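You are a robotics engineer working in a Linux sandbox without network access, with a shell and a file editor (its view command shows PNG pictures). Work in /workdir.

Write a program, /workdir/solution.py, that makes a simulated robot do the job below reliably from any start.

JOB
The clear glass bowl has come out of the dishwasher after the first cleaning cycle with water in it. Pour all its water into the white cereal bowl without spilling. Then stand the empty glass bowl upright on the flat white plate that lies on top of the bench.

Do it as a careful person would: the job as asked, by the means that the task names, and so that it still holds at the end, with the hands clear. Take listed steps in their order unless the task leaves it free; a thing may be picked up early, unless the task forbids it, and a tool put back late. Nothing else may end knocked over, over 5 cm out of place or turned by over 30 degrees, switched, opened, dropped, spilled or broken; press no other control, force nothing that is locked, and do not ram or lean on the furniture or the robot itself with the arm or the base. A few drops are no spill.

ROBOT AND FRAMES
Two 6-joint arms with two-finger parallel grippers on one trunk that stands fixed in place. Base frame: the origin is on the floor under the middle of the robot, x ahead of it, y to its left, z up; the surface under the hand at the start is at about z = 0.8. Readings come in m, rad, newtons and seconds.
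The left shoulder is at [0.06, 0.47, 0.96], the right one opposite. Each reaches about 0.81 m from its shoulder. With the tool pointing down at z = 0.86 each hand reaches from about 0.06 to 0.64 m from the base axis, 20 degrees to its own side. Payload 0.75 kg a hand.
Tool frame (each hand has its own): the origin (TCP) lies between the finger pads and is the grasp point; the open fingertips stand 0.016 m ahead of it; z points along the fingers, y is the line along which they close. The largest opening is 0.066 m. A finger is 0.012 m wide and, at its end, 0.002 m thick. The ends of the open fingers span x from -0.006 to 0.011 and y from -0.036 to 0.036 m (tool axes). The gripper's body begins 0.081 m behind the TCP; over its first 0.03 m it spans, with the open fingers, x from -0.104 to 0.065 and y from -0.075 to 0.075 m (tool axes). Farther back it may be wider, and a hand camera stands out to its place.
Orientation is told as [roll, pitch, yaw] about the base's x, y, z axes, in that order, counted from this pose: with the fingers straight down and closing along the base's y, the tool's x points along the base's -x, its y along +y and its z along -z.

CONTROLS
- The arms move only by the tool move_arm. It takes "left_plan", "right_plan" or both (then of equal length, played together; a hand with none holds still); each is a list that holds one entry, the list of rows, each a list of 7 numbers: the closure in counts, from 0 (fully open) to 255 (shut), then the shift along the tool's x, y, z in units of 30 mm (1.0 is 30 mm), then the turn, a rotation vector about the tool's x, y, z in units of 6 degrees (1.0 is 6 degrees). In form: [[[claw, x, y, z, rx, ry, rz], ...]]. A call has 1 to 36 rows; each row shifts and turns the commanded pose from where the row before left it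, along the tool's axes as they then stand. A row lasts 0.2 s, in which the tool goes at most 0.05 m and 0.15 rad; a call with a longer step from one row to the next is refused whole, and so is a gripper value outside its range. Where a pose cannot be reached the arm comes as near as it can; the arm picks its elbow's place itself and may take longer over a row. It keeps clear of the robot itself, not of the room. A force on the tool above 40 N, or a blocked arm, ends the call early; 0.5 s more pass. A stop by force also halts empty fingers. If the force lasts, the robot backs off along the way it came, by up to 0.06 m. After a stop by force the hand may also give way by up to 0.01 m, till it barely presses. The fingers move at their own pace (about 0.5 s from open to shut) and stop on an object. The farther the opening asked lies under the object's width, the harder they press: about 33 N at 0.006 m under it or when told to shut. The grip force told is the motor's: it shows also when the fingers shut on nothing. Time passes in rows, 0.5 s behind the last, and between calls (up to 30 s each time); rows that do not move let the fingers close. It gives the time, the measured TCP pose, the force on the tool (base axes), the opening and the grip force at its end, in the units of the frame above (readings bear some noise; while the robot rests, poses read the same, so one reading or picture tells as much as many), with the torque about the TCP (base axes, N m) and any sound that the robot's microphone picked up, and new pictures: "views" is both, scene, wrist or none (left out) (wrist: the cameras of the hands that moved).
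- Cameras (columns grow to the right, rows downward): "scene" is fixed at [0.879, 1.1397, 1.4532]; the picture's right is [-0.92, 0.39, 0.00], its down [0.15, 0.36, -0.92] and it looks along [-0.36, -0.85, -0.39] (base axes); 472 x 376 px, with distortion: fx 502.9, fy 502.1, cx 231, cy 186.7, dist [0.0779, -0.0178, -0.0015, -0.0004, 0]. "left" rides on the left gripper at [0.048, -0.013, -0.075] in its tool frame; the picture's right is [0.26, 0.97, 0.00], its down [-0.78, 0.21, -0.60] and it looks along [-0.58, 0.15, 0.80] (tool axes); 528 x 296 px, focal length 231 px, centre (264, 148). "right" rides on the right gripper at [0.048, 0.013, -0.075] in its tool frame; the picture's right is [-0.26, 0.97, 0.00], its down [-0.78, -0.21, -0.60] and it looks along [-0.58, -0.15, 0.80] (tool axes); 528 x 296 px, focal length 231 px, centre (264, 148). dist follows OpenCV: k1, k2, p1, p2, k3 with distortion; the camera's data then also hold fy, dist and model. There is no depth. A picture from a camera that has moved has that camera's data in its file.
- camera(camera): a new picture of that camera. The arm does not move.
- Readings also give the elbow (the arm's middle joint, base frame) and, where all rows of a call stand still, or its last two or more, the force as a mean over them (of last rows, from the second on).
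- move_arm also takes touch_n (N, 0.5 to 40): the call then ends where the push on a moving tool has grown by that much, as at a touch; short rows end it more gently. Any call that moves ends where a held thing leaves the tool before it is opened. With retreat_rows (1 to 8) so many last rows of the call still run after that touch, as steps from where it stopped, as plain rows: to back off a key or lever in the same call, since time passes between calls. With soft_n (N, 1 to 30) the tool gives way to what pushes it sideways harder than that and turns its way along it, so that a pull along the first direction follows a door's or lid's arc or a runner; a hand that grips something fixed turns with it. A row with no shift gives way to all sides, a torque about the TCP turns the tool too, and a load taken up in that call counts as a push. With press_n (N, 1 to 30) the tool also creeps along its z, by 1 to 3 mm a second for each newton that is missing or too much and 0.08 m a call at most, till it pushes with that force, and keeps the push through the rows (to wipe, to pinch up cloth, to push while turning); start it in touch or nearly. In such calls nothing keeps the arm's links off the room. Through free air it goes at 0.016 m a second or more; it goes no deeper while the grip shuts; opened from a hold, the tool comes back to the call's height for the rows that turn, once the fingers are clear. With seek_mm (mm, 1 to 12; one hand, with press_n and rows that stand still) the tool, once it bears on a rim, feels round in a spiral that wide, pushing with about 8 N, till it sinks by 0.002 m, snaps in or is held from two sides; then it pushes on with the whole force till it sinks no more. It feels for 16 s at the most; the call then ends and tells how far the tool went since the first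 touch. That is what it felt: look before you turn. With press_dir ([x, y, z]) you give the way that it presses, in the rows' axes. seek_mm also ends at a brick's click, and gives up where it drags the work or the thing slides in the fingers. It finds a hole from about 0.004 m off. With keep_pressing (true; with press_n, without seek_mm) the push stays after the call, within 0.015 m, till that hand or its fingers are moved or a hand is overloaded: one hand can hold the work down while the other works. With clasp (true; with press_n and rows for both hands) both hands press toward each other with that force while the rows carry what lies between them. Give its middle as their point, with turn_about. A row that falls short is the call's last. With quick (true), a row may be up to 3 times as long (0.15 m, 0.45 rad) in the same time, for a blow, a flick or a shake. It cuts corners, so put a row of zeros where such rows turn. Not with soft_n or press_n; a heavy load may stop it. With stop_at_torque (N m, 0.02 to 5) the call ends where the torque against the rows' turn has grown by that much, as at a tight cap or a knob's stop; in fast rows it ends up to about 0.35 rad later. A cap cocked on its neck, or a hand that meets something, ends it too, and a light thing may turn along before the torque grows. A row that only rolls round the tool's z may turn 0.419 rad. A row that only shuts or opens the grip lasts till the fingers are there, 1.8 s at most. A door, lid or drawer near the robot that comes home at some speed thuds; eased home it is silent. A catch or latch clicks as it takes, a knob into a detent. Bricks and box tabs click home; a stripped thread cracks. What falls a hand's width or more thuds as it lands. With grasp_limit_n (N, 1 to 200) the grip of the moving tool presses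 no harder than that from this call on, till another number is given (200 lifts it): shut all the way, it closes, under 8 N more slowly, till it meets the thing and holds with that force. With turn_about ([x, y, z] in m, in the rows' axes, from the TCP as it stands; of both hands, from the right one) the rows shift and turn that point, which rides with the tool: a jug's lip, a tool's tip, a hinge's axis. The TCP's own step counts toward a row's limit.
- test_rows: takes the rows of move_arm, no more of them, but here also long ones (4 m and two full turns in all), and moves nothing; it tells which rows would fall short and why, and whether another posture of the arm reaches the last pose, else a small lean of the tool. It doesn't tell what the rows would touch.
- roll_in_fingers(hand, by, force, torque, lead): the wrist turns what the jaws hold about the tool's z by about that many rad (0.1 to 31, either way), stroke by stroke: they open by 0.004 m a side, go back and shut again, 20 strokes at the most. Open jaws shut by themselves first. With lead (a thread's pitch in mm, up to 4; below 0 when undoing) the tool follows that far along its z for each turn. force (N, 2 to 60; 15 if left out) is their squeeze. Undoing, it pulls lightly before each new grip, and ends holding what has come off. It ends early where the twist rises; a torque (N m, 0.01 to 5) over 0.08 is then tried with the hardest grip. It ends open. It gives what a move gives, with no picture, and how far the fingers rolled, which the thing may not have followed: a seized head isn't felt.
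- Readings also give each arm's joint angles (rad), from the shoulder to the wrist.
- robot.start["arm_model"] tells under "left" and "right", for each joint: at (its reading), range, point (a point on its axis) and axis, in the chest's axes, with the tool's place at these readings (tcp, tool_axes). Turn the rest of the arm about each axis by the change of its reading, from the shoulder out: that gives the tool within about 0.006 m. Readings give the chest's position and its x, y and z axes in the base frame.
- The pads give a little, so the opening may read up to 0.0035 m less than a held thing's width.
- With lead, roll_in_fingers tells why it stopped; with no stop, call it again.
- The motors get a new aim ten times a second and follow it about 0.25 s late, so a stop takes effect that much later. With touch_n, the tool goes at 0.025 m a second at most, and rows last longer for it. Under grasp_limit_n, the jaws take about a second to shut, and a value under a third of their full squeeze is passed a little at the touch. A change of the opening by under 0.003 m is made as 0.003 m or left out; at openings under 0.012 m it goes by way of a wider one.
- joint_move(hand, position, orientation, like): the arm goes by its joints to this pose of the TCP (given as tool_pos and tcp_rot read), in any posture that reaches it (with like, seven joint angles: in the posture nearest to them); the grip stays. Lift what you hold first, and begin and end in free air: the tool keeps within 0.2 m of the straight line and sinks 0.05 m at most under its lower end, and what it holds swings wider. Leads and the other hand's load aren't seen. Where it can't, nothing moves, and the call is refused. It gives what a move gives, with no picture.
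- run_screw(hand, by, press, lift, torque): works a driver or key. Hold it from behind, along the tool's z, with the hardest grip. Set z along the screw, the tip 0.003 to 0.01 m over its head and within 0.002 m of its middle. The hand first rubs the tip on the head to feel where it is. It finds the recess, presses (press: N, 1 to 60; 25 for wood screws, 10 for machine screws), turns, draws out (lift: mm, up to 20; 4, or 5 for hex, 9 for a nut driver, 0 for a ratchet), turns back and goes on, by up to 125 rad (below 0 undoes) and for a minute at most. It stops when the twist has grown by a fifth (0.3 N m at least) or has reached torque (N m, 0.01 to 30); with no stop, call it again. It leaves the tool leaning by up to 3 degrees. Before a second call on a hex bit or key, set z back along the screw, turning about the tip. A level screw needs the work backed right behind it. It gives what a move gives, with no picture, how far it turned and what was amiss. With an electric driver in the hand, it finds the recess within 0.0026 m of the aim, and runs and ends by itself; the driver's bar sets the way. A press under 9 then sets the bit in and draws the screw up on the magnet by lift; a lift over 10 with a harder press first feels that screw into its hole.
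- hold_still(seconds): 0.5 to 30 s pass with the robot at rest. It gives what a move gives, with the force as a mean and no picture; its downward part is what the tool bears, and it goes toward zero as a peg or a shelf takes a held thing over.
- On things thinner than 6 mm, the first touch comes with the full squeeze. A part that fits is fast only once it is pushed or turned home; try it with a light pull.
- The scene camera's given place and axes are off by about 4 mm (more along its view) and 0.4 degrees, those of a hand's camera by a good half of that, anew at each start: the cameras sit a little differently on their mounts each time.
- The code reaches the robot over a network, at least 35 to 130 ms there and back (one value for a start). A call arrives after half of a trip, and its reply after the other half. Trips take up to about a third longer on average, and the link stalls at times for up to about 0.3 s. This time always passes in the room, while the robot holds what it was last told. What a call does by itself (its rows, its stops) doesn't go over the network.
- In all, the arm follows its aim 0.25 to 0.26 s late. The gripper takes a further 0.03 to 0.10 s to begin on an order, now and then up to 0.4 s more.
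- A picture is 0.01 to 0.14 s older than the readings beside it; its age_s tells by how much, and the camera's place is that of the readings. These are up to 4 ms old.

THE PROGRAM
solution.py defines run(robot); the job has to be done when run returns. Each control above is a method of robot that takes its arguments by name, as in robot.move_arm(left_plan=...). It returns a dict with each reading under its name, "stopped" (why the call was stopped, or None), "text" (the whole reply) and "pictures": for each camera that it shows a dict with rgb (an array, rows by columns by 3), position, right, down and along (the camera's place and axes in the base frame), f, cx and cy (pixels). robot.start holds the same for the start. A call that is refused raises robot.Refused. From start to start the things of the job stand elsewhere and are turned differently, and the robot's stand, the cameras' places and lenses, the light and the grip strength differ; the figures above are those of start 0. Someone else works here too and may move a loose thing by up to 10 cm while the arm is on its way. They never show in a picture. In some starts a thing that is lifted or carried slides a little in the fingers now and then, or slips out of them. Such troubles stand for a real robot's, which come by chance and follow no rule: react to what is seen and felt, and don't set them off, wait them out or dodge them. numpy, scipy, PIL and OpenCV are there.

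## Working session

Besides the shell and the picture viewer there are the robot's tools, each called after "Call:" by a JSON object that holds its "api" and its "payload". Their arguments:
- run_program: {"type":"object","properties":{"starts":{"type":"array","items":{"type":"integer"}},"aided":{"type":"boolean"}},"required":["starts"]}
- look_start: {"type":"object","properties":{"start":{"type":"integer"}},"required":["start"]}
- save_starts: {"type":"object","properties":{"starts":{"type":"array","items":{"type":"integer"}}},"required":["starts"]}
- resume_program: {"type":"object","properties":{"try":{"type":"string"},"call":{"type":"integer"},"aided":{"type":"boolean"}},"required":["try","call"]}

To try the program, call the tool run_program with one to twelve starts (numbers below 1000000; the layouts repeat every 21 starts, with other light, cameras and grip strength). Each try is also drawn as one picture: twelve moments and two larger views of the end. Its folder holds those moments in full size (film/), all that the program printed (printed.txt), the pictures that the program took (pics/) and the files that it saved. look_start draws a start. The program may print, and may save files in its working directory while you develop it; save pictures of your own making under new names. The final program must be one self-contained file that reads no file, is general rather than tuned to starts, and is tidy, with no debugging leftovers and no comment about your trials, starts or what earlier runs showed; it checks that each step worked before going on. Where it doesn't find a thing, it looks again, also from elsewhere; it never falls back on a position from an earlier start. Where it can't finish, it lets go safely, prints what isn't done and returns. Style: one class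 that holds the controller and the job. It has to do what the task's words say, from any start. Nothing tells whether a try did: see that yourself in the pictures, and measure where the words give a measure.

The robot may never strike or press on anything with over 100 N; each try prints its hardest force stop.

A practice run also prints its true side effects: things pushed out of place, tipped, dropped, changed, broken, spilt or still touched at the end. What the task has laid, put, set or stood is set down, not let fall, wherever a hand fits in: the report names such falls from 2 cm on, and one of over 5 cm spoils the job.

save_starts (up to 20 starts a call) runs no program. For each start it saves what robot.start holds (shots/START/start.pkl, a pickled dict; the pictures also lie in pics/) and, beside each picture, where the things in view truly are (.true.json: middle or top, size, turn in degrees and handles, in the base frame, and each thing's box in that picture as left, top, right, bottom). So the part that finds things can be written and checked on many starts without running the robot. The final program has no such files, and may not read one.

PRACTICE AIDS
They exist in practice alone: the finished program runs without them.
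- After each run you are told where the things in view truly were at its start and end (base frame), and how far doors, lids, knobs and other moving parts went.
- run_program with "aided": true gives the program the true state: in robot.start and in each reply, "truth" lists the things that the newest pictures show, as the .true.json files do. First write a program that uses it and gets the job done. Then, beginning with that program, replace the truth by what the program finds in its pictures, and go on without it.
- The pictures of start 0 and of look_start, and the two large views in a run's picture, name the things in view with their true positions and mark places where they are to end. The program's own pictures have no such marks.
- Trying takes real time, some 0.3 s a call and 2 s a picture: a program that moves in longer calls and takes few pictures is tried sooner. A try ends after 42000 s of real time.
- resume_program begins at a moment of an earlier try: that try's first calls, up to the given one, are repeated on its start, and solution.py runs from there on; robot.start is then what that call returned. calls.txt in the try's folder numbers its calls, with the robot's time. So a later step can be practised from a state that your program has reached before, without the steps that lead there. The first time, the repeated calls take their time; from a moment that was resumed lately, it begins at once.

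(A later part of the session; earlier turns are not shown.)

```bash
cd /workdir && cmp dev/main.py solution.py && echo same && cat solution.py
```

```text
same
"""Pours the glass bowl's water into the cereal bowl, then stands the glass bowl on the plate.

The glass bowl is pinched by its wall and carried low. The hand that reaches the cereal bowl pours and sets the
glass bowl down; the hand that reaches the plate takes it from there. The bowl's own frame has its origin under its
foot, z up its axis and x from the pinched wall to the lip that it pours over.
"""
import cv2
import numpy as np
from scipy import ndimage
from scipy.spatial.transform import Rotation

UP = np.array([0.0, 0.0, 1.0])
TOOL_DOWN = np.diag([-1.0, 1.0, -1.0])
SIDE = {"left": 1, "right": -1}
OTHER = {"left": "right", "right": "left"}
UPPER_ARM, FOREARM, HAND, EASY_REACH = 0.306, 0.3, 0.2, 0.6
OPEN, AJAR, LOOSE, SHUT = 0, 60, 110, 255

# The bench and the things on it, in metres. Rims, the berths that the carried glass bowl gives the other things
# and its wall are given as (radius, height).
BENCH_Z, STAND_X, STAND_Z = 0.8, 0.19, 0.84
CELL = 0.005
BENCH = np.stack(np.meshgrid(np.arange(0.2, 0.69, CELL), np.arange(-0.52, 0.521, CELL), indexing="ij"), -1)
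RIM = {"plate": (0.1, 0.019), "cereal": (0.075, 0.067), "glass": (0.074, 0.078)}
TAKEN_FOR = {"plate": [], "cereal": ["plate"], "glass": ["plate", "cereal"]}
BERTH = {"plate": (0.125, 0.019), "cereal": (0.115, 0.075)}
WALL = [(0.04, 0.0), (0.06, 0.02), (0.07, 0.045), (0.08, 0.078)]
PLATE_WELL = 0.006
PINCH, LIP = np.array([-0.077, 0.0, 0.079]), np.array([0.078, 0.0, 0.079])

GRIP_DEPTH, GRIP_LEAN, GRIP_SLANT = 0.042, np.radians(20), np.radians(12)
CLEARANCE = 0.02
SLIDE_LIMIT, SLIDE_UNKNOWN = 0.019, 0.028
CHECK_TILT, DRY_TILT, FULL_TILT = 32, 90, 105
TRIES = 8


def about(axis, angle):
    """Rotation matrices about a base axis (0, 1, 2) for one angle or an array of them."""
    turns = Rotation.from_rotvec(np.outer(angle, np.eye(3)[axis]))
    return turns.as_matrix().reshape(np.shape(angle) + (3, 3))


def bearing(vector):
    return np.arctan2(vector[..., 1], vector[..., 0])


def heading(angle):
    return np.stack([np.cos(angle), np.sin(angle)], -1)


def length(vector):
    return np.linalg.norm(vector, axis=-1)


def ease(count):
    """Fractions from 0 to 1 that start and end slowly."""
    return (1 - np.cos(np.linspace(0, np.pi, int(count) + 1))) / 2


def above(spots, height=0.0):
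    """Points at a height over spots of the bench."""
    return np.insert(spots, 2, BENCH_Z + height, axis=-1)


def circle(radius, height, angles=np.linspace(0, 2 * np.pi, 64, endpoint=False)):
    return np.insert(radius * heading(angles), 2, height, axis=-1)


def lattice(*axes):
    return np.stack(np.meshgrid(*axes, indexing="ij"), -1).reshape(-1, len(axes))


def refine(score, trials, spread):
    """The best parameters and their score, found by sampling ever closer round the best trials."""
    rng = np.random.default_rng(0)
    for scale in 0.65 ** np.arange(6):
        best = trials[np.argsort(score(trials))[-16:]]
        trials = np.concatenate([best, np.repeat(best, 30, 0) + scale * rng.normal(0, spread, (480, len(spread)))])
    scores = score(trials)
    return trials[scores.argmax()], scores.max()


def project(view, points):
    offset = points - view["position"]
    depth = np.maximum(offset @ view["along"], 1e-3)
    x, y = offset @ view["right"] / depth, offset @ view["down"] / depth
    if "dist" in view:
        k1, k2, p1, p2, k3 = view["dist"]
        r = np.minimum(x * x + y * y, 2.0)
        gain = 1 + k1 * r + k2 * r ** 2 + k3 * r ** 3
        x, y = x * gain + 2 * p1 * x * y + p2 * (r + 2 * x * x), y * gain + p1 * (r + 2 * y * y) + 2 * p2 * x * y
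    return np.stack([view["f"] * x + view["cx"], view.get("fy", view["f"]) * y + view["cy"]], -1) - 0.5


def sample(layer, pixels):
    """A layer's values at rows of pixels; zero outside the picture."""
    return cv2.remap(layer, np.clip(pixels, -9, 9999).astype(np.float32), None, cv2.INTER_LINEAR)


def line_field(rgb, blur, floor):
    """How clearly a line runs through each pixel, as a vector at twice the angle of the line's normal."""
    grey = cv2.GaussianBlur(np.log(rgb.mean(2, dtype=np.float32) + floor), (0, 0), 0.7)
    gx, gy = cv2.Sobel(grey, -1, 1, 0) / 8, cv2.Sobel(grey, -1, 0, 1) / 8
    tensor = cv2.GaussianBlur(np.dstack([gx * gx - gy * gy, 2 * gx * gy, gx * gx + gy * gy]), (0, 0), blur)
    return tensor[..., :2] / (tensor[..., 2:] + 0.014 ** 2)


def line_match(field, curves):
    """How well the lines of a field follow curves of pixels, from -1 to 1 at each of their points."""
    tangent = np.gradient(curves, axis=1)
    twice, lines = 2 * np.arctan2(tangent[..., 0], -tangent[..., 1]), sample(field, curves)
    return lines[..., 0] * np.cos(twice) + lines[..., 1] * np.sin(twice)


def study(picture):
    """Adds layers to a picture: what the fingers leave in sight, china, bare wood, edges and lines of glass."""
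    def morph(mask, operation, size):
        return cv2.morphologyEx(mask.astype(np.float32), operation, np.ones((size, size)))

    soft = cv2.GaussianBlur(picture["rgb"].astype(np.float32) + 4, (0, 0), 1.0)
    light, warmth = soft.mean(2), np.log(soft[..., 0] / soft[..., 2])
    bench = sample(np.dstack([light, warmth]), project(picture, above(BENCH[16::2, ::2]))).reshape(-1, 2)
    bench = bench[bench[:, 0] >= 0.55 * np.percentile(bench[:, 0], 98)]
    wood_light, wood_warmth = np.median(bench[bench[:, 1] > np.percentile(bench[:, 1], 90) - 0.12], axis=0)
    seen = 1 - morph(morph(light < 0.45 * wood_light, cv2.MORPH_OPEN, 7), cv2.MORPH_DILATE, 7)
    pale = np.clip((wood_warmth - warmth - 0.09) / 0.15, 0, 1)
    white = pale * np.clip((light / max(wood_light, 1) - 0.7) / 0.25, 0, 1)
    china = morph(morph(white > 0.85, cv2.MORPH_CLOSE, 5), cv2.MORPH_OPEN, 15)
    edges = line_field(picture["rgb"], 0.7, 4) * seen[..., None]
    lines = edges * (1 - morph(china, cv2.MORPH_GRADIENT, 11))[..., None]
    grain = cv2.GaussianBlur(np.dstack([lines, seen]), (0, 0), 30)
    lines -= seen[..., None] * grain[..., :2] / (grain[..., 2:] + 1e-3)
    return dict(picture, seen=seen, warmth=warmth, white=white * seen, dull=(1 - white) * seen,
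                wood=(1 - pale) * seen, edges=edges, lines=lines)


def rim_match(view, name, place, margin):
    """How well a thing's rim fits a view; place(ring) lays a ring of the thing at each pose that is tried."""
    radius, height = RIM[name]
    rim = project(view, place(circle(radius, height)))
    if name == "glass":
        return line_match(view["lines"], rim).mean(1)
    inside = sample(view["white"], project(view, place(circle(radius - margin, height))))
    outside = sample(view["dull"], project(view, place(circle(radius + margin, height))))
    return (0.6 * inside * outside + 0.4 * line_match(view["edges"], rim)).mean(1)


class Job:
    def __init__(self, robot):
        self.robot = robot
        self.state = robot.start
        self.aim = {hand: self.pose(hand) for hand in SIDE}
        self.claw = {hand: OPEN for hand in SIDE}
        self.tries = {hand: 0 for hand in SIDE}
        self.shoulder, self.eye = {}, {}
        for hand in SIDE:
            self.shoulder[hand] = np.add(robot.start["arm_model"][hand]["point"][1], robot.start["chest position"])
            (tcp, axes), picture = self.pose(hand), robot.start["pictures"][hand]
            ray = picture["along"] - 0.19 * picture["down"]
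            self.eye[hand] = axes.T @ (picture["position"] - tcp), axes.T @ ray / length(ray)
        self.at, self.in_scene = {}, {}
        self.doubt = {name: np.maximum(length(BENCH) - EASY_REACH, 0) for name in RIM}
        self.front, self.bare, self.surveys = None, None, 0
        self.parked, self.holder = set(), None
        self.yaw, self.slide, self.sag, self.clearance = 0.0, 0.0, 0.02, CLEARANCE

    # The arms

    def pose(self, hand):
        return (np.array(self.state[hand + "_tool_pos"]),
                Rotation.from_euler("xyz", self.state[hand + "_tcp_rot"]).as_matrix() @ TOOL_DOWN)

    def joints(self, hand, tcp, axes):
        """Joint angles for tool poses, and how far the wrist then is from the shoulder."""
        wrist = tcp - HAND * axes[..., 2] - self.shoulder[hand]
        waist, reach = bearing(wrist), length(wrist)
        bend = np.arccos(np.clip((reach ** 2 - UPPER_ARM ** 2 - FOREARM ** 2) / (2 * UPPER_ARM * FOREARM), -1, 1))
        upper = np.arccos(wrist[..., 2] / reach) - np.arctan2(FOREARM * np.sin(bend),
                                                              UPPER_ARM + FOREARM * np.cos(bend))
        rest = np.swapaxes(about(2, waist) @ about(1, upper + bend), -1, -2) @ axes
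        return np.stack([waist, upper, bend, bearing(rest[..., 2]), np.arccos(np.clip(rest[..., 2, 2], -1, 1)),
                         np.arctan2(rest[..., 2, 1], -rest[..., 2, 0])], -1), reach

    def forward(self, hand, q):
        upper = about(2, q[:, 0]) @ about(1, q[:, 1])
        fore = upper @ about(1, q[:, 2])
        axes = fore @ about(2, q[:, 3]) @ about(1, q[:, 4]) @ about(2, q[:, 5])
        return self.shoulder[hand] + UPPER_ARM * upper[..., 2] + FOREARM * fore[..., 2] + HAND * axes[..., 2], axes

    def margin(self, hand, tcp, axes):
        """What the arm has to spare at these poses, in millimetres of reach or the like of a joint's range."""
        q, reach = self.joints(hand, tcp, axes)
        _, upper, bend, roll, wrist, spin = np.moveaxis(np.degrees(q), -1, 0)
        return np.min([590 - 1000 * reach, 4 * (79 - upper), 2 * (155 - bend), 2 * (170 - abs(roll)),
                       2 * (wrist - 10), 4 * (124 - wrist), 2 * (170 - abs(spin))], axis=0)

    def follow(self, hand, tcp, axes, step=0.045, rest=0, views="none"):
        """Leads the tool through poses; tells whether it got through them all."""
        rows, (p, r) = [], self.aim[hand]
        for p_next, r_next in zip(np.reshape(tcp, (-1, 3)), np.reshape(axes, (-1, 3, 3))):
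            spin = Rotation.from_matrix(r.T @ r_next).as_rotvec()
            count = int(np.ceil(max(1, length(p_next - p) / step, length(spin) / 0.14)))
            shift, spin = (p_next - p) / count, spin / count
            for _ in range(count):
                rows.append([self.claw[hand], *(r.T @ shift / 0.03).tolist(), *(np.degrees(spin) / 6).tolist()])
                p, r = p + shift, r @ Rotation.from_rotvec(spin).as_matrix()
        rows += [[self.claw[hand], 0, 0, 0, 0, 0, 0]] * rest
        self.parked.discard(hand)
        for first in range(0, len(rows), 36):
            self.state = self.robot.move_arm(**{hand + "_plan": [rows[first:first + 36]]}, views=views)
            if self.state["stopped"] or "out of reach" in self.state["text"]:
                self.aim[hand] = self.pose(hand)
                return False
        self.aim[hand] = p, r
        return True

    def travel(self, hand, tcp, axes, views="none"):
        """Takes an empty hand through free air, by its joints and never under the straight line."""
        start = self.aim[hand][0]
        q0, q1 = self.joints(hand, *self.aim[hand])[0], self.joints(hand, tcp, axes)[0]
        t = ease(max(4, abs(q1 - q0).max() / 0.085, length(tcp - start) / 0.027))[1:]
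        path, turns = self.forward(hand, q0 + np.outer(t, q1 - q0))
        path[:, 2] = np.maximum(path[:, 2], start[2] + t * (tcp[2] - start[2]))
        return self.follow(hand, path, turns, views=views)

    def park(self, hand):
        if hand not in self.parked and self.travel(hand, np.array([0.27, 0.3 * SIDE[hand], 1.12]), TOOL_DOWN):
            self.parked.add(hand)

    # Seeing

    def look(self, hand, target, distance, axes=None):
        """Brings a hand's camera to a view of a point through its open fingers."""
        self.park(OTHER[hand])
        place, ray = self.eye[hand]
        if axes is None:
            axes = about(2, bearing(target - self.shoulder[hand])) @ about(1, -0.1) @ TOOL_DOWN
        tcp = target - axes @ (place + distance * ray)
        wrist = tcp - HAND * axes[:, 2] - self.shoulder[hand]
        tcp[:2] -= max(0, length(wrist) - 0.565) * wrist[:2] / length(wrist[:2])
        self.claw[hand] = OPEN
        self.travel(hand, tcp, axes, "wrist")
        return self.view(hand)

    def picture(self, camera):
        if camera not in self.state.get("pictures", {}):
            self.state = {**self.state, "pictures": self.robot.camera(camera=camera)["pictures"]}
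        return self.state["pictures"][camera]

    def view(self, camera):
        """The camera's newest picture with its layers, and the point that its errors of aim turn about."""
        return dict(study(self.picture(camera)), pivot=self.pose(camera)[0] if camera in SIDE else None)

    def fit(self, view, name, spot, span, pinched_at=None):
        """Where a thing stands within a span of a spot, and how well it fits. A hand's camera may be tilted.

        With a bearing at which the glass bowl is to be pinched, its rim has to show clearly just there.
        """
        riding = view["pivot"] is not None
        pivot = view["pivot"] if riding else np.zeros(3)
        base = self.ground(spot) if name == "glass" else 0.0

        def placing(trials):
            tilt = Rotation.from_rotvec(np.insert(trials[:, 2:], 2, 0, axis=1)).as_matrix()
            feet = above(spot + trials[:, None, :2], base) - pivot
            return lambda ring: pivot + (feet + ring) @ tilt

        def score(trials):
            match = rim_match(view, name, placing(trials), 0.004 if riding else 0.008)
            if name == "glass":
                match -= 2 * length(trials[:, 2:]) ** 2 + (length(spot + trials[:, :2] - self.at["cereal"]) < 0.125)
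            return match - length(trials[:, 2:]) ** 2

        steps = np.arange(-span, span + 0.001, 0.004 if name == "glass" else 0.008)
        best, match = refine(score, lattice(steps, steps, [0], [0]), [0.004, 0.004, 0.04 * riding, 0.04 * riding])
        if pinched_at is not None:
            arc = placing(best[None])(circle(*RIM[name], pinched_at + np.radians(np.arange(-30, 31, 5))))
            match *= line_match(view["lines"], project(view, arc)).mean() > 0.23
        return spot + best[:2], match

    def survey(self, *names):
        """Seeks things all over the bench, each time from other places; gives the views, the scene camera's last.

        A spot counts for less if it is far to reach, or if the thing has been missed there.
        """
        rows, distance = [((0.44,), 0.45), ((0.36, 0.53), 0.36), ((0.4, 0.58), 0.3)][min(self.surveys, 2)]
        sweep = np.array([0.1, 0.3]) if len(rows) == 1 else np.array([0.0, 0.15, 0.3]) + 0.015 * (self.surveys % 5)
        self.surveys += 1
        views = [self.look(hand, above([x, y * side]), distance, about(2, -0.3 * side) @ TOOL_DOWN)
                 for hand, side in reversed(SIDE.items()) for x in rows for y in sweep]
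        scene, spots = self.view("scene"), above(BENCH.reshape(-1, 1, 2))
        for name in names:
            total, weight = 0, 1
            for view in views + [scene] * (name != "glass"):
< truncated lines 298-425 >
...th(spots - self.at[name]) - RIM[name][0] for name in ("cereal", "plate")], axis=0)

    def grips(self, hand, spots):
        """The ways that the bowl's frame may point for a hand at each spot, and how good each is."""
        spots = spots[..., None, :]
        yaws = bearing(spots - self.shoulder[hand][:2]) + SIDE[hand] * np.radians(np.arange(-45, 151, 7.5))
        tcp, axes = self.tool(hand, above(spots), about(2, yaws))
        merit = np.minimum(self.margin(hand, tcp + 0.05 * UP, axes), self.margin(hand, tcp - 0.1 * axes[..., 2], axes))
        knuckle = (tcp + axes @ [0, -0.06 * SIDE[hand], -0.07])[..., :2]
        return yaws, np.minimum(merit, 2000 * (length(knuckle - self.at["cereal"]) - RIM["cereal"][0] - 0.025))

    def best_yaw(self, hand, spot, wanted):
        yaws, merit = self.grips(hand, spot)
        return yaws[np.argmax(np.minimum(merit, 50) - 12 * abs(yaws - wanted))]

    def reaches(self, hand):
        return self.grips(hand, self.at["glass"])[1].max() > 5

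    def free_spot(self, hands, near):
        """A bare spot for the glass bowl that the hands reach well, near the given places."""
        spots, bare = BENCH[::3, ::3].reshape(-1, 2), self.bare[::3, ::3].ravel()
        fitting = (self.gap(spots) > 0.1) & (length(spots - near[0]) < 0.4)
        spots, bare = spots[fitting], bare[fitting]
        margin = np.min([self.grips(hand, spots)[1].max(1) for hand in hands], axis=0)
        room = np.minimum(self.gap(spots), 0.13) + np.minimum(spots[:, 0] - self.front, 0.11)
        merit = np.minimum(margin, 50) + 2 * np.minimum(margin, 15) + 600 * room + 200 * bare
        return spots[np.argmax(merit - 100 * sum(length(spots - place) for place in near))]

    def glide(self, spots, bowl_axes):
        """Feet for the bowl over a row of spots: low, yet clear of what is under it, and rising in good time."""
        points = np.concatenate([circle(*ring)[::4] for ring in WALL]) @ np.swapaxes(bowl_axes, -1, -2)
        under = points[..., :2] + spots[:, None]
        floor = np.where(under[..., 0] < STAND_X, STAND_Z - BENCH_Z, 0.005)
        for name, (radius, height) in BERTH.items():
            floor = np.maximum(floor, height * (length(under - self.at[name]) < radius))
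        need, index = (floor + self.clearance + self.sag - points[..., 2]).max(1), np.arange(len(spots))
        return above(spots, (need - 0.012 * abs(index[:, None] - index)).max(1))

    def pour_path(self, plan, tilts):
        """Poses of the bowl that bring its lip over the middle of the cereal bowl as it tilts.

        A plan gives the bowl's yaw when upright and at full tilt, and how far round the cereal bowl it starts.
        """
        yaw = np.interp(tilts, [0, FULL_TILT], plan[:2])
        round_by = plan[2] * np.cos(np.interp(tilts, [0, 24], [0, np.pi / 2])) ** 2
        back = np.interp(tilts, [0, 20, 40, 60, 100], [0.115, 0.05, 0.02, 0.008, 0.0])
        back += (about(1, np.radians(tilts)) @ LIP)[:, 0]
        bowl_axes = about(2, yaw) @ about(1, np.radians(tilts))
        return self.glide(self.at["cereal"] - back[:, None] * heading(yaw + round_by), bowl_axes), bowl_axes

    def pour_start(self, plan):
        return self.pour_path(plan, np.zeros(1))[0][0, :2]

    def plan_pour(self, hand):
        """The arm's margin for the best pour and its plan. A good pour starts over the bench, near the glass bowl."""
        options, ahead = [], bearing(self.at["cereal"] - self.shoulder[hand][:2])
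        for first, change, round_by in lattice(np.arange(50, 121, 10), [0, 15, 30], np.arange(0, 76, 15)):
            plan = SIDE[hand] * np.radians([first, first + change, round_by]) + [ahead, ahead, 0]
            feet, bowl_axes = self.pour_path(plan, np.array([0, 8, 16, 24, 40, 60, 80, FULL_TILT]))
            margin = self.margin(hand, *self.tool(hand, feet, bowl_axes)).min()
            merit = min(margin, 52) + min(margin, 35) + np.minimum(feet[:3, 0] - self.front, 0.07) @ [400, 150, 300]
            merit -= 0.1 * change + 0.3 * round_by + 100 * length(feet[0, :2] - self.at["glass"])
            options.append((merit, margin, tuple(plan)))
        return max(options)[1:]

    # Handling the glass bowl

    def take(self, hand, wanted):
        """Pinches the bowl's wall, at about the wanted yaw, and lifts it; tells whether the grip is good.

        So as not to repeat a fault, a hand's further tries come from other sides and reach to other depths.
        """
        wanted += 0.5 * np.sin(2 * self.tries[hand])
        self.slide = -0.003 - 0.004 * (self.tries[hand] % 3)
        self.tries[hand] += 1
        self.find_glass(hand, wanted)
        if hand in self.parked or not self.reaches(hand):
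            return False
        self.yaw = self.best_yaw(hand, self.at["glass"], wanted)
        tcp, axes = self.standing(hand)
        for height, tolerance in ((0.1, 0.028), (0.08, 0.012)):
            if not self.follow(hand, tcp - height * axes[:, 2], axes, step=0.025, views="wrist"):
                return False
            view = self.view(hand)
            spot, match = self.fit(view, "glass", self.at["glass"], 0.016, self.yaw + np.pi)
            elsewhere, rival = self.fit(view, "glass", self.at["glass"], 0.1)
            if (match < 0.2 or length(spot - self.at["glass"]) > tolerance
                    or rival > 1.2 * match and length(elsewhere - spot) > 0.015):
                return False
            self.at["glass"] = spot
            tcp, axes = self.standing(hand)
        self.claw[hand] = AJAR
        down = np.linspace(0.07, 0, 7)[:, None]
        if not (self.follow(hand, tcp - down * axes[:, 2], [axes] * len(down)) and self.settle(hand, tcp)):
            self.release(hand)
            return False
        self.claw[hand], self.holder = SHUT, hand
        self.follow(hand, *self.aim[hand], rest=1)
        if self.is_holding(hand) and self.follow(hand, self.aim[hand][0] + 0.048 * UP, axes, 0.012, views="wrist"):
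            self.sag = np.clip(self.aim[hand][0][2] - self.pose(hand)[0][2] - 0.01, 0.012, 0.03)
            if self.is_firm(hand):
                return True
        self.set_down(hand)
        return False

    def standing(self, hand):
        """The tool's pose on the bowl as it stands at its spot."""
        return self.tool(hand, above(self.at["glass"], self.ground(self.at["glass"])), about(2, self.yaw))

    def settle(self, hand, tcp):
        """Makes up for the joints' friction; fails where something keeps the tool far from its place."""
        for _ in range(2):
            error = tcp - self.pose(hand)[0]
            if length(error) < 0.004:
                break
            if length(error) > 0.025 or not self.follow(hand, self.aim[hand][0] + error, self.aim[hand][1]):
                return False
        return True

    def carry(self, hand, goal, yaw):
        """Carries the bowl upright and low to a spot, round the cereal bowl; tells whether it got there.

        Near full stretch the joints' friction can read as a force that stops the arm. It then goes on while it gains
        way, skipping the path's slow start.
        """
        for attempt in range(2 * TRIES):
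            start = self.at["glass"]
            t = ease(max(4, length(goal - start) / 0.018, abs(yaw - self.yaw) / 0.085))
            bowl_axes = about(2, self.yaw + t * (yaw - self.yaw))
            way = start + np.outer(t, goal - start) - self.at["cereal"]
            way *= np.clip(min(0.2, *length(way[[0, -1]])) / length(way), 1, 1.4)[:, None]
            feet = self.glide(self.at["cereal"] + way, bowl_axes)
            skip = 4 if attempt else 0
            if self.follow(hand, *self.tool(hand, feet[skip:], bowl_axes[skip:]), step=0.032, views="both"):
                self.at["glass"], self.yaw = goal, yaw
                return True
            self.locate_held(hand)
            gained = length(goal - start) - length(goal - self.at["glass"])
            if not self.is_holding(hand) or attempt > 1 and gained < 0.003:
                break
        return False

    def locate_held(self, hand):
        """Takes the upright bowl's spot and yaw from the hand's readings."""
        tcp, axes = self.pose(hand)
        bowl_axes = axes @ self.grip_axes(hand).T
        self.at["glass"] = (tcp - self.tool(hand, np.zeros(3), bowl_axes)[0])[:2]
        self.yaw += bearing(bowl_axes[:, 0] @ about(2, self.yaw))

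    def set_down(self, hand):
        """Lowers the bowl where it is until it stands, and lets go."""
        if self.is_holding(hand):
            self.slide = min(self.slide, 0.012)
            tcp, axes = self.standing(hand)
            self.follow(hand, tcp - 0.012 * UP, axes, step=0.007)
        self.release(hand)

    def release(self, hand):
        tcp, axes = self.aim[hand]
        self.claw[hand], self.holder = LOOSE, None
        self.follow(hand, tcp + 0.006 * UP, axes, rest=2)
        self.follow(hand, tcp - 0.1 * axes[:, 2] + 0.02 * UP, axes, step=0.015)

    def put(self, hand, spot):
        if self.is_holding(hand) and not self.carry(hand, spot, self.best_yaw(hand, spot, self.yaw)):
            self.put_aside(hand)
        else:
            self.set_down(hand)

    def put_aside(self, hand):
        """Sets the bowl down on the nearest free spot."""
        here = self.at["glass"]
        on_bench = self.bare.ravel()[length(BENCH - here).argmin()]
        if self.is_holding(hand) and not (on_bench and self.gap(here) > 0.105):
            spot = self.free_spot([hand], [here, here])
            self.carry(hand, spot, self.best_yaw(hand, spot, self.yaw))
        self.set_down(hand)

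    def bring_within_reach(self, hand, next_place):
        """Has the other hand move the bowl if this one can't get at it; tells whether it could already."""
        if self.reaches(hand):
            return True
        giver = OTHER[hand]
        if not self.reaches(giver):
            self.survey("glass")
            return False
        spot = self.free_spot(SIDE, [self.at["glass"], next_place, next_place])
        if self.take(giver, self.best_yaw(giver, spot, bearing(spot - self.shoulder[giver][:2]))):
            self.put(giver, spot)
        return False

    def pour(self, hand, plan):
        """Tilts the held bowl over the cereal bowl and rights it again; tells whether it was tilted all the way."""
        for _ in range(3):
            if not (self.carry(hand, self.pour_start(plan), plan[0]) and self.is_firm(hand)):
                return False
            if not self.has_moved("cereal"):
                break
            plan = self.plan_pour(hand)[1]
        else:
            return False
        rows = 9 + 10 * abs(plan[2])
        begin = self.tool(hand, *self.pour_path(plan, CHECK_TILT * ease(rows)))
        slowly = np.concatenate([np.linspace(CHECK_TILT, DRY_TILT, 36), np.linspace(DRY_TILT, FULL_TILT, 5)[1:]])
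        finish = self.tool(hand, *self.pour_path(plan, slowly))
        path = [np.concatenate([first, second[3::3]]) for first, second in zip(begin, finish)]
        ready = self.follow(hand, *begin, views="both") and self.is_firm(hand, SLIDE_LIMIT + 0.004)
        nudged = self.has_moved("cereal")
        poured = ready and not nudged and self.follow(hand, *finish, rest=3)
        self.retrace(hand, *path)
        self.clearance = self.clearance + 0.02 if nudged else CLEARANCE
        return poured

    def retrace(self, hand, tcp, axes):
        """Goes back to the start of a path from the pose of it that the tool is nearest to."""
        for _ in range(3):
            nearest = length((axes - self.aim[hand][1]).reshape(-1, 9)).argmin()
            if self.follow(hand, tcp[nearest::-1], axes[nearest::-1], views="wrist"):
                return

    # The job

    def empty_glass(self, placer):
        """Pours, sets the bowl down where the placing hand can take it, and looks whether it is empty."""
        hand, pours = max(SIDE, key=lambda hand: self.plan_pour(hand)[0]), 0
        self.measure(hand, "cereal")
        for _ in range(2 * TRIES):
            if self.has_moved("cereal"):
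                self.measure(hand, "cereal")
            margin, plan = self.plan_pour(hand)
            if margin < 0:
                raise RuntimeError("no arm can pour where the cereal bowl stands")
            handover = self.free_spot({hand, placer}, [self.pour_start(plan), self.at["plate"]])
            if not (self.bring_within_reach(hand, self.pour_start(plan)) and self.take(hand, plan[0])):
                continue
            poured = self.pour(hand, plan)
            if poured and self.is_firm(hand, SLIDE_UNKNOWN) and self.gap(handover) > 0.1:
                self.put(hand, handover)
            else:
                self.put_aside(hand)
            if poured and not self.has_water(self.find_glass(hand, self.yaw)):
                return
            pours += poured
            if pours > 1:
                print("The glass bowl was tilted all the way twice, but it could not be seen to be empty.")
                return
        raise RuntimeError("the glass bowl could not be emptied")

    def stand_on_plate(self, hand):
        """Stands the bowl on the plate, and looks whether it stands in the middle."""
        self.measure(hand, "plate")
        for _ in range(2 * TRIES):
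            if not (self.bring_within_reach(hand, self.at["plate"])
                    and self.take(hand, bearing(self.at["glass"] - self.shoulder[hand][:2]))):
                continue
            if not self.carry_over_plate(hand):
                self.put_aside(hand)
                continue
            self.set_down(hand)
            self.find_glass(hand, self.yaw)
            self.has_moved("plate")
            if length(self.at["glass"] - self.at["plate"]) < 0.035:
                return
        raise RuntimeError("the glass bowl would not stand in the middle of the plate")

    def carry_over_plate(self, hand):
        """Brings the held bowl over the plate, wherever that now is, and measures how it hangs in the fingers."""
        for _ in range(3):
            goal = self.at["plate"]
            if not self.carry(hand, goal, self.best_yaw(hand, goal, SIDE[hand] * np.pi / 4)):
                break
            if not self.has_moved("plate"):
                self.is_firm(hand)
                return True
        return False

    def run(self):
        to_do = ["pour the water into the cereal bowl", "stand the glass bowl on the plate"]
        try:
            self.map_bench(self.survey(*RIM))
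            placer = max(SIDE, key=lambda hand: self.grips(hand, self.at["plate"])[1].max())
            for step in (self.empty_glass, self.stand_on_plate):
                step(placer)
                to_do.pop(0)
        except (RuntimeError, self.robot.Refused) as trouble:
            print(f"Not done: {'; '.join(to_do)}. Reason: {trouble}.")
            if self.holder:
                self.put_aside(self.holder)
        for hand in SIDE:
            self.park(hand)


def run(robot):
    Job(robot).run()
```

```bash
cd /workdir && ls && ls dev && cat dev/build.sh && cat dev/endcheck.py && python3 dev/endcheck.py 040
```

```text
dev
pics
runs
shots
solution.py
start0
aided.py
aided2.py
base.py
build.sh
cache.pkl
cache.py
data.py
ed.py
end.png
endcheck.py
exp1.py
exp_stop.py
exp_stop2.py
exp_stop3.py
firm.pkl
firmdata.py
firmres.pkl
firmres3.pkl
firmres4.pkl
fv.py
fv2.py
fv3.py
fv4.py
g0.png
kin.py
logs.py
m0.png
m1.png
m1052.png
m1057.png
m2.png
main.py
main_028.py
main_029.py
main_031.py
main_032.py
main_040.py
merit.png
mkexp.py
mkpour.py
mont.py
motion.py
o.png
o2.png
out.txt
p1.py
p10.py
p11.py
p2.py
p3.py
p4.py
p5.py
p6.py
p7.py
p8.py
p9.py
recorder.py
s1052.py
s1052b.py
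see.py
show.sh
slips.py
smaps.pkl
smargin.py
starts.pkl
sumry.py
t1.py
t10.py
t2.py
t3.py
t4.py
t5.py
t6.py
t7.py
t8.py
t9.py
trace.py
v1.py
viz.py
w0.png
#!/bin/sh
cd /workdir/dev
sed 's/^\(        \)self.slide = np.clip(slide, 0, SLIDE_UNKNOWN).*/&; self._dbg = np.round([slide*1000, np.degrees(swing), np.degrees(hang), match], 2)/' main.py | cat - recorder.py trace.py > ../solution.py
import cv2,glob,numpy as np,os,sys,json
sys.path.insert(0,'/workdir/dev')
import main as M
def load(f):
    j=json.load(open(f[:-4]+'.json'))
    p={k:(np.array(v) if isinstance(v,list) else v) for k,v in j.items()}
    p['rgb']=cv2.imread(f)[:,:,::-1].copy(); return p
if __name__=='__main__':
    rows=[]
    for d in sorted(glob.glob('/workdir/runs/'+sys.argv[1]+'_*')):
        fs=sorted(glob.glob(d+'/pics/*.png'))
        wr=[f for f in fs if 'scene' not in f]; sc=[f for f in fs if 'scene' in f]
        a=cv2.resize(cv2.imread(wr[-1])[:200,130:430],(300,200))
        s0=cv2.imread(sc[0]); s1=cv2.imread(sc[-1])
        b=cv2.resize(s1[100:376,80:440],(261,200),interpolation=cv2.INTER_AREA)
        im=np.hstack([a,b]); cv2.putText(im,d[-4:],(3,16),0,0.6,(0,255,255),2); rows.append(im)
    while len(rows)%3: rows.append(np.zeros_like(rows[0]))
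    cv2.imwrite('/workdir/dev/end.png',np.vstack([np.hstack(rows[i:i+3]) for i in range(0,len(rows),3)]))
```

```bash
cd /workdir && sed -n 290,430p solution.py
```

```text
        views = [self.look(hand, above([x, y * side]), distance, about(2, -0.3 * side) @ TOOL_DOWN)
                 for hand, side in reversed(SIDE.items()) for x in rows for y in sweep]
        scene, spots = self.view("scene"), above(BENCH.reshape(-1, 1, 2))
        for name in names:
            total, weight = 0, 1
            for view in views + [scene] * (name != "glass"):
                match = rim_match(view, name, lambda ring: spots + ring[::2], 0.012)
                total += ndimage.maximum_filter(match.reshape(BENCH.shape[:2]), 9)
                weight += sample(view["seen"], project(view, spots + circle(*RIM[name])[::8])).mean(1)
            if name in self.at:
                self.doubt[name] += 0.06 * np.exp(-(length(BENCH - self.at[name]) / 0.07) ** 2)
            merit = ndimage.uniform_filter(total / weight.reshape(total.shape), 5) - self.doubt[name]
            for other in TAKEN_FOR[name]:
                merit[length(BENCH - self.at[other]) < RIM[other][0] + 0.04] = -1
            self.at[name] = BENCH.reshape(-1, 2)[merit.argmax()]
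            if name != "glass":
                self.in_scene[name] = self.fit(scene, name, self.at[name], 0.05)
        return views + [scene]

    def map_bench(self, views):
        """Finds the bench's front edge, and where nothing but the things of the job would be in the bowl's way."""
        wood = np.array([sample(view["wood"], project(view, above(BENCH))) > 0.5 for view in views])
        wood = ndimage.median_filter(wood, (1, 3, 3))
        self.front = np.median(BENCH[wood[-1].argmax(0), 0, 0])
        clear = wood.any(0) | (BENCH[..., 0] < self.front + 0.03)
        for name in RIM:
            clear |= length(BENCH - self.at[name]) < RIM[name][0] + 0.05
        self.bare = (ndimage.distance_transform_edt(clear) * CELL > 0.08) & (BENCH[..., 0] > self.front + 0.05)

    def measure(self, hand, name):
        """Measures the place of the cereal bowl or the plate from nearby, helped by the scene camera."""
        for _ in range(TRIES):
            guess = self.at[name]
            view = self.look(hand, above(guess, RIM[name][1]), 0.12 + 2 * RIM[name][0])
            spot, match = self.fit(view, name, guess, 0.12)
            if match < 0.45:
                self.survey(name)
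                continue
            self.at[name] = spot
            if length(spot - guess) > 0.04:
                continue
            scene = self.view("scene")
            self.in_scene[name] = seen, match = self.fit(scene, name, spot, 0.04)
            if match > 0.4 and length(seen - spot) < 0.05:
                sight = spot - scene["position"][:2]
                sight /= length(sight)
                self.at[name] = spot + 0.55 * (seen - spot) - 0.35 * sight * (sight @ (seen - spot))
            return
        raise RuntimeError(f"the {name} could not be made out")

    def has_moved(self, name):
        """Tells by the scene camera whether the cereal bowl or the plate has moved, and follows it."""
        scene, (before, match_before) = self.view("scene"), self.in_scene[name]
        now, match = self.fit(scene, name, before, 0.11)
        if min(match, match_before) < 0.35 or length(now - before) < 0.012:
            return False
        self.at[name] = self.at[name] + now - before
        self.in_scene[name] = now, match
        return True

    def find_glass(self, hand, wanted):
        """Looks at the standing glass bowl from nearby, following or seeking it if it is not where it was."""
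        lost = False
        for _ in range(TRIES):
            if not self.reaches(hand) and self.reaches(OTHER[hand]):
                hand = OTHER[hand]
            guess = self.at["glass"]
            axes = about(2, self.best_yaw(hand, guess, wanted)) @ self.grip_axes(hand)
            distance = 0.33 if lost else 0.27
            view = self.look(hand, above(guess, self.ground(guess) + RIM["glass"][1]), distance, axes)
            spot, match = self.fit(view, "glass", guess, 0.12)
            if match > (0.26 if length(spot - guess) < 0.06 else 0.38):
                self.at["glass"], lost = spot, False
                if length(spot - guess) < 0.035:
                    return view
                continue
            if lost:
                self.survey("glass")
            lost = not lost
        raise RuntimeError("the glass bowl was not found standing upright")

    def has_water(self, view):
        """Water shows as a disc that is less warm in colour than the wood round it."""
        rings = np.stack([circle(radius, 0.012) for radius in (0.01, 0.02, 0.03, 0.07, 0.08)])
        pixels = project(view, above(self.at["glass"]) + rings)
        warmth = np.where(sample(view["seen"], pixels) > 0.99, sample(view["warmth"], pixels), np.nan)
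        return np.nanmedian(warmth[3:]) - np.nanmedian(warmth[:3]) > 0.06

    def is_holding(self, hand):
        return self.state[hand + "_gripper_width"] > 0.0015

    def is_firm(self, hand, limit=SLIDE_LIMIT):
        """Measures from the near rim how far the bowl has slid in the fingers; tells whether the grip is good.

        The bowl's outline looks like a rim that has slid far, so a deeper rim is preferred where one shows.
        The limit widens a little with each new grip that was needed.
        """
        picture, (tcp, axes) = self.picture(hand), self.pose(hand)
        field, wall = line_field(picture["rgb"], 2.5, 20), about(1, -GRIP_LEAN)
        frame, bowl_axes = np.ones(field.shape[:2], np.float32), axes @ self.grip_axes(hand).T
        arc = circle(-PINCH[0], PINCH[2], np.pi - SIDE[hand] * np.radians(np.linspace(-25, 75, 48))) - PINCH

        def score(trials):
            turn = Rotation.from_rotvec(trials[:, 1:] @ wall[:, :2].T).as_matrix()
            rim = arc @ np.swapaxes(turn, 1, 2) + (GRIP_DEPTH - trials[:, None, :1]) * wall[:, 2]
            curves = project(picture, tcp + rim @ bowl_axes.T)
            shown = length(np.gradient(curves, axis=1)) * sample(frame, curves)
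            match = (line_match(field, curves) * shown).sum(1) / (shown.sum(1) + 40)
            return match - 0.5 * abs(trials[:, 1:]).sum(1) - 4 * np.maximum(trials[:, 0], 0)

        trials = lattice(np.arange(-0.02, 0.056, 0.002), np.linspace(-0.3, 0.3, 11), np.linspace(-0.1, 0.2, 4))
        (slide, swing, hang), match = refine(score, trials, [0.001, 0.02, 0.02])
        self.slide = np.clip(slide, 0, SLIDE_UNKNOWN) if match > 0.45 else SLIDE_UNKNOWN
        limit = min(limit + 0.001 * self.tries[hand], SLIDE_UNKNOWN)
        pinched = self.is_holding(hand) and self.state[hand + "_gripper_width"] < 0.01
        return pinched and self.slide < limit and max(abs(swing), hang) < 0.25

    # Planning

    def grip_axes(self, hand):
        """The tool's axes in the bowl's frame."""
        return about(1, -GRIP_LEAN) @ about(2, -SIDE[hand] * np.pi / 2) @ TOOL_DOWN @ about(1, -GRIP_SLANT)

    def tool(self, hand, feet, bowl_axes):
        """The tool's poses for poses of the bowl that it holds."""
        pinch = PINCH - (GRIP_DEPTH - self.slide) * about(1, -GRIP_LEAN)[:, 2]
        return feet + bowl_axes @ pinch, bowl_axes @ self.grip_axes(hand)

    def ground(self, spot):
        return PLATE_WELL if length(spot - self.at["plate"]) < RIM["plate"][0] else 0.0

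    def gap(self, spots):
        """The free way from spots to the cereal bowl or the plate, whichever is nearer."""
        return np.min([length(spots - self.at[name]) - RIM[name][0] for name in ("cereal", "plate")], axis=0)

    def grips(self, hand, spots):
        """The ways that the bowl's frame may point for a hand at each spot, and how good each is."""
        spots = spots[..., None, :]
        yaws = bearing(spots - self.shoulder[hand][:2]) + SIDE[hand] * np.radians(np.arange(-45, 151, 7.5))
        tcp, axes = self.tool(hand, above(spots), about(2, yaws))
        merit = np.minimum(self.margin(hand, tcp + 0.05 * UP, axes), self.margin(hand, tcp - 0.1 * axes[..., 2], axes))
```

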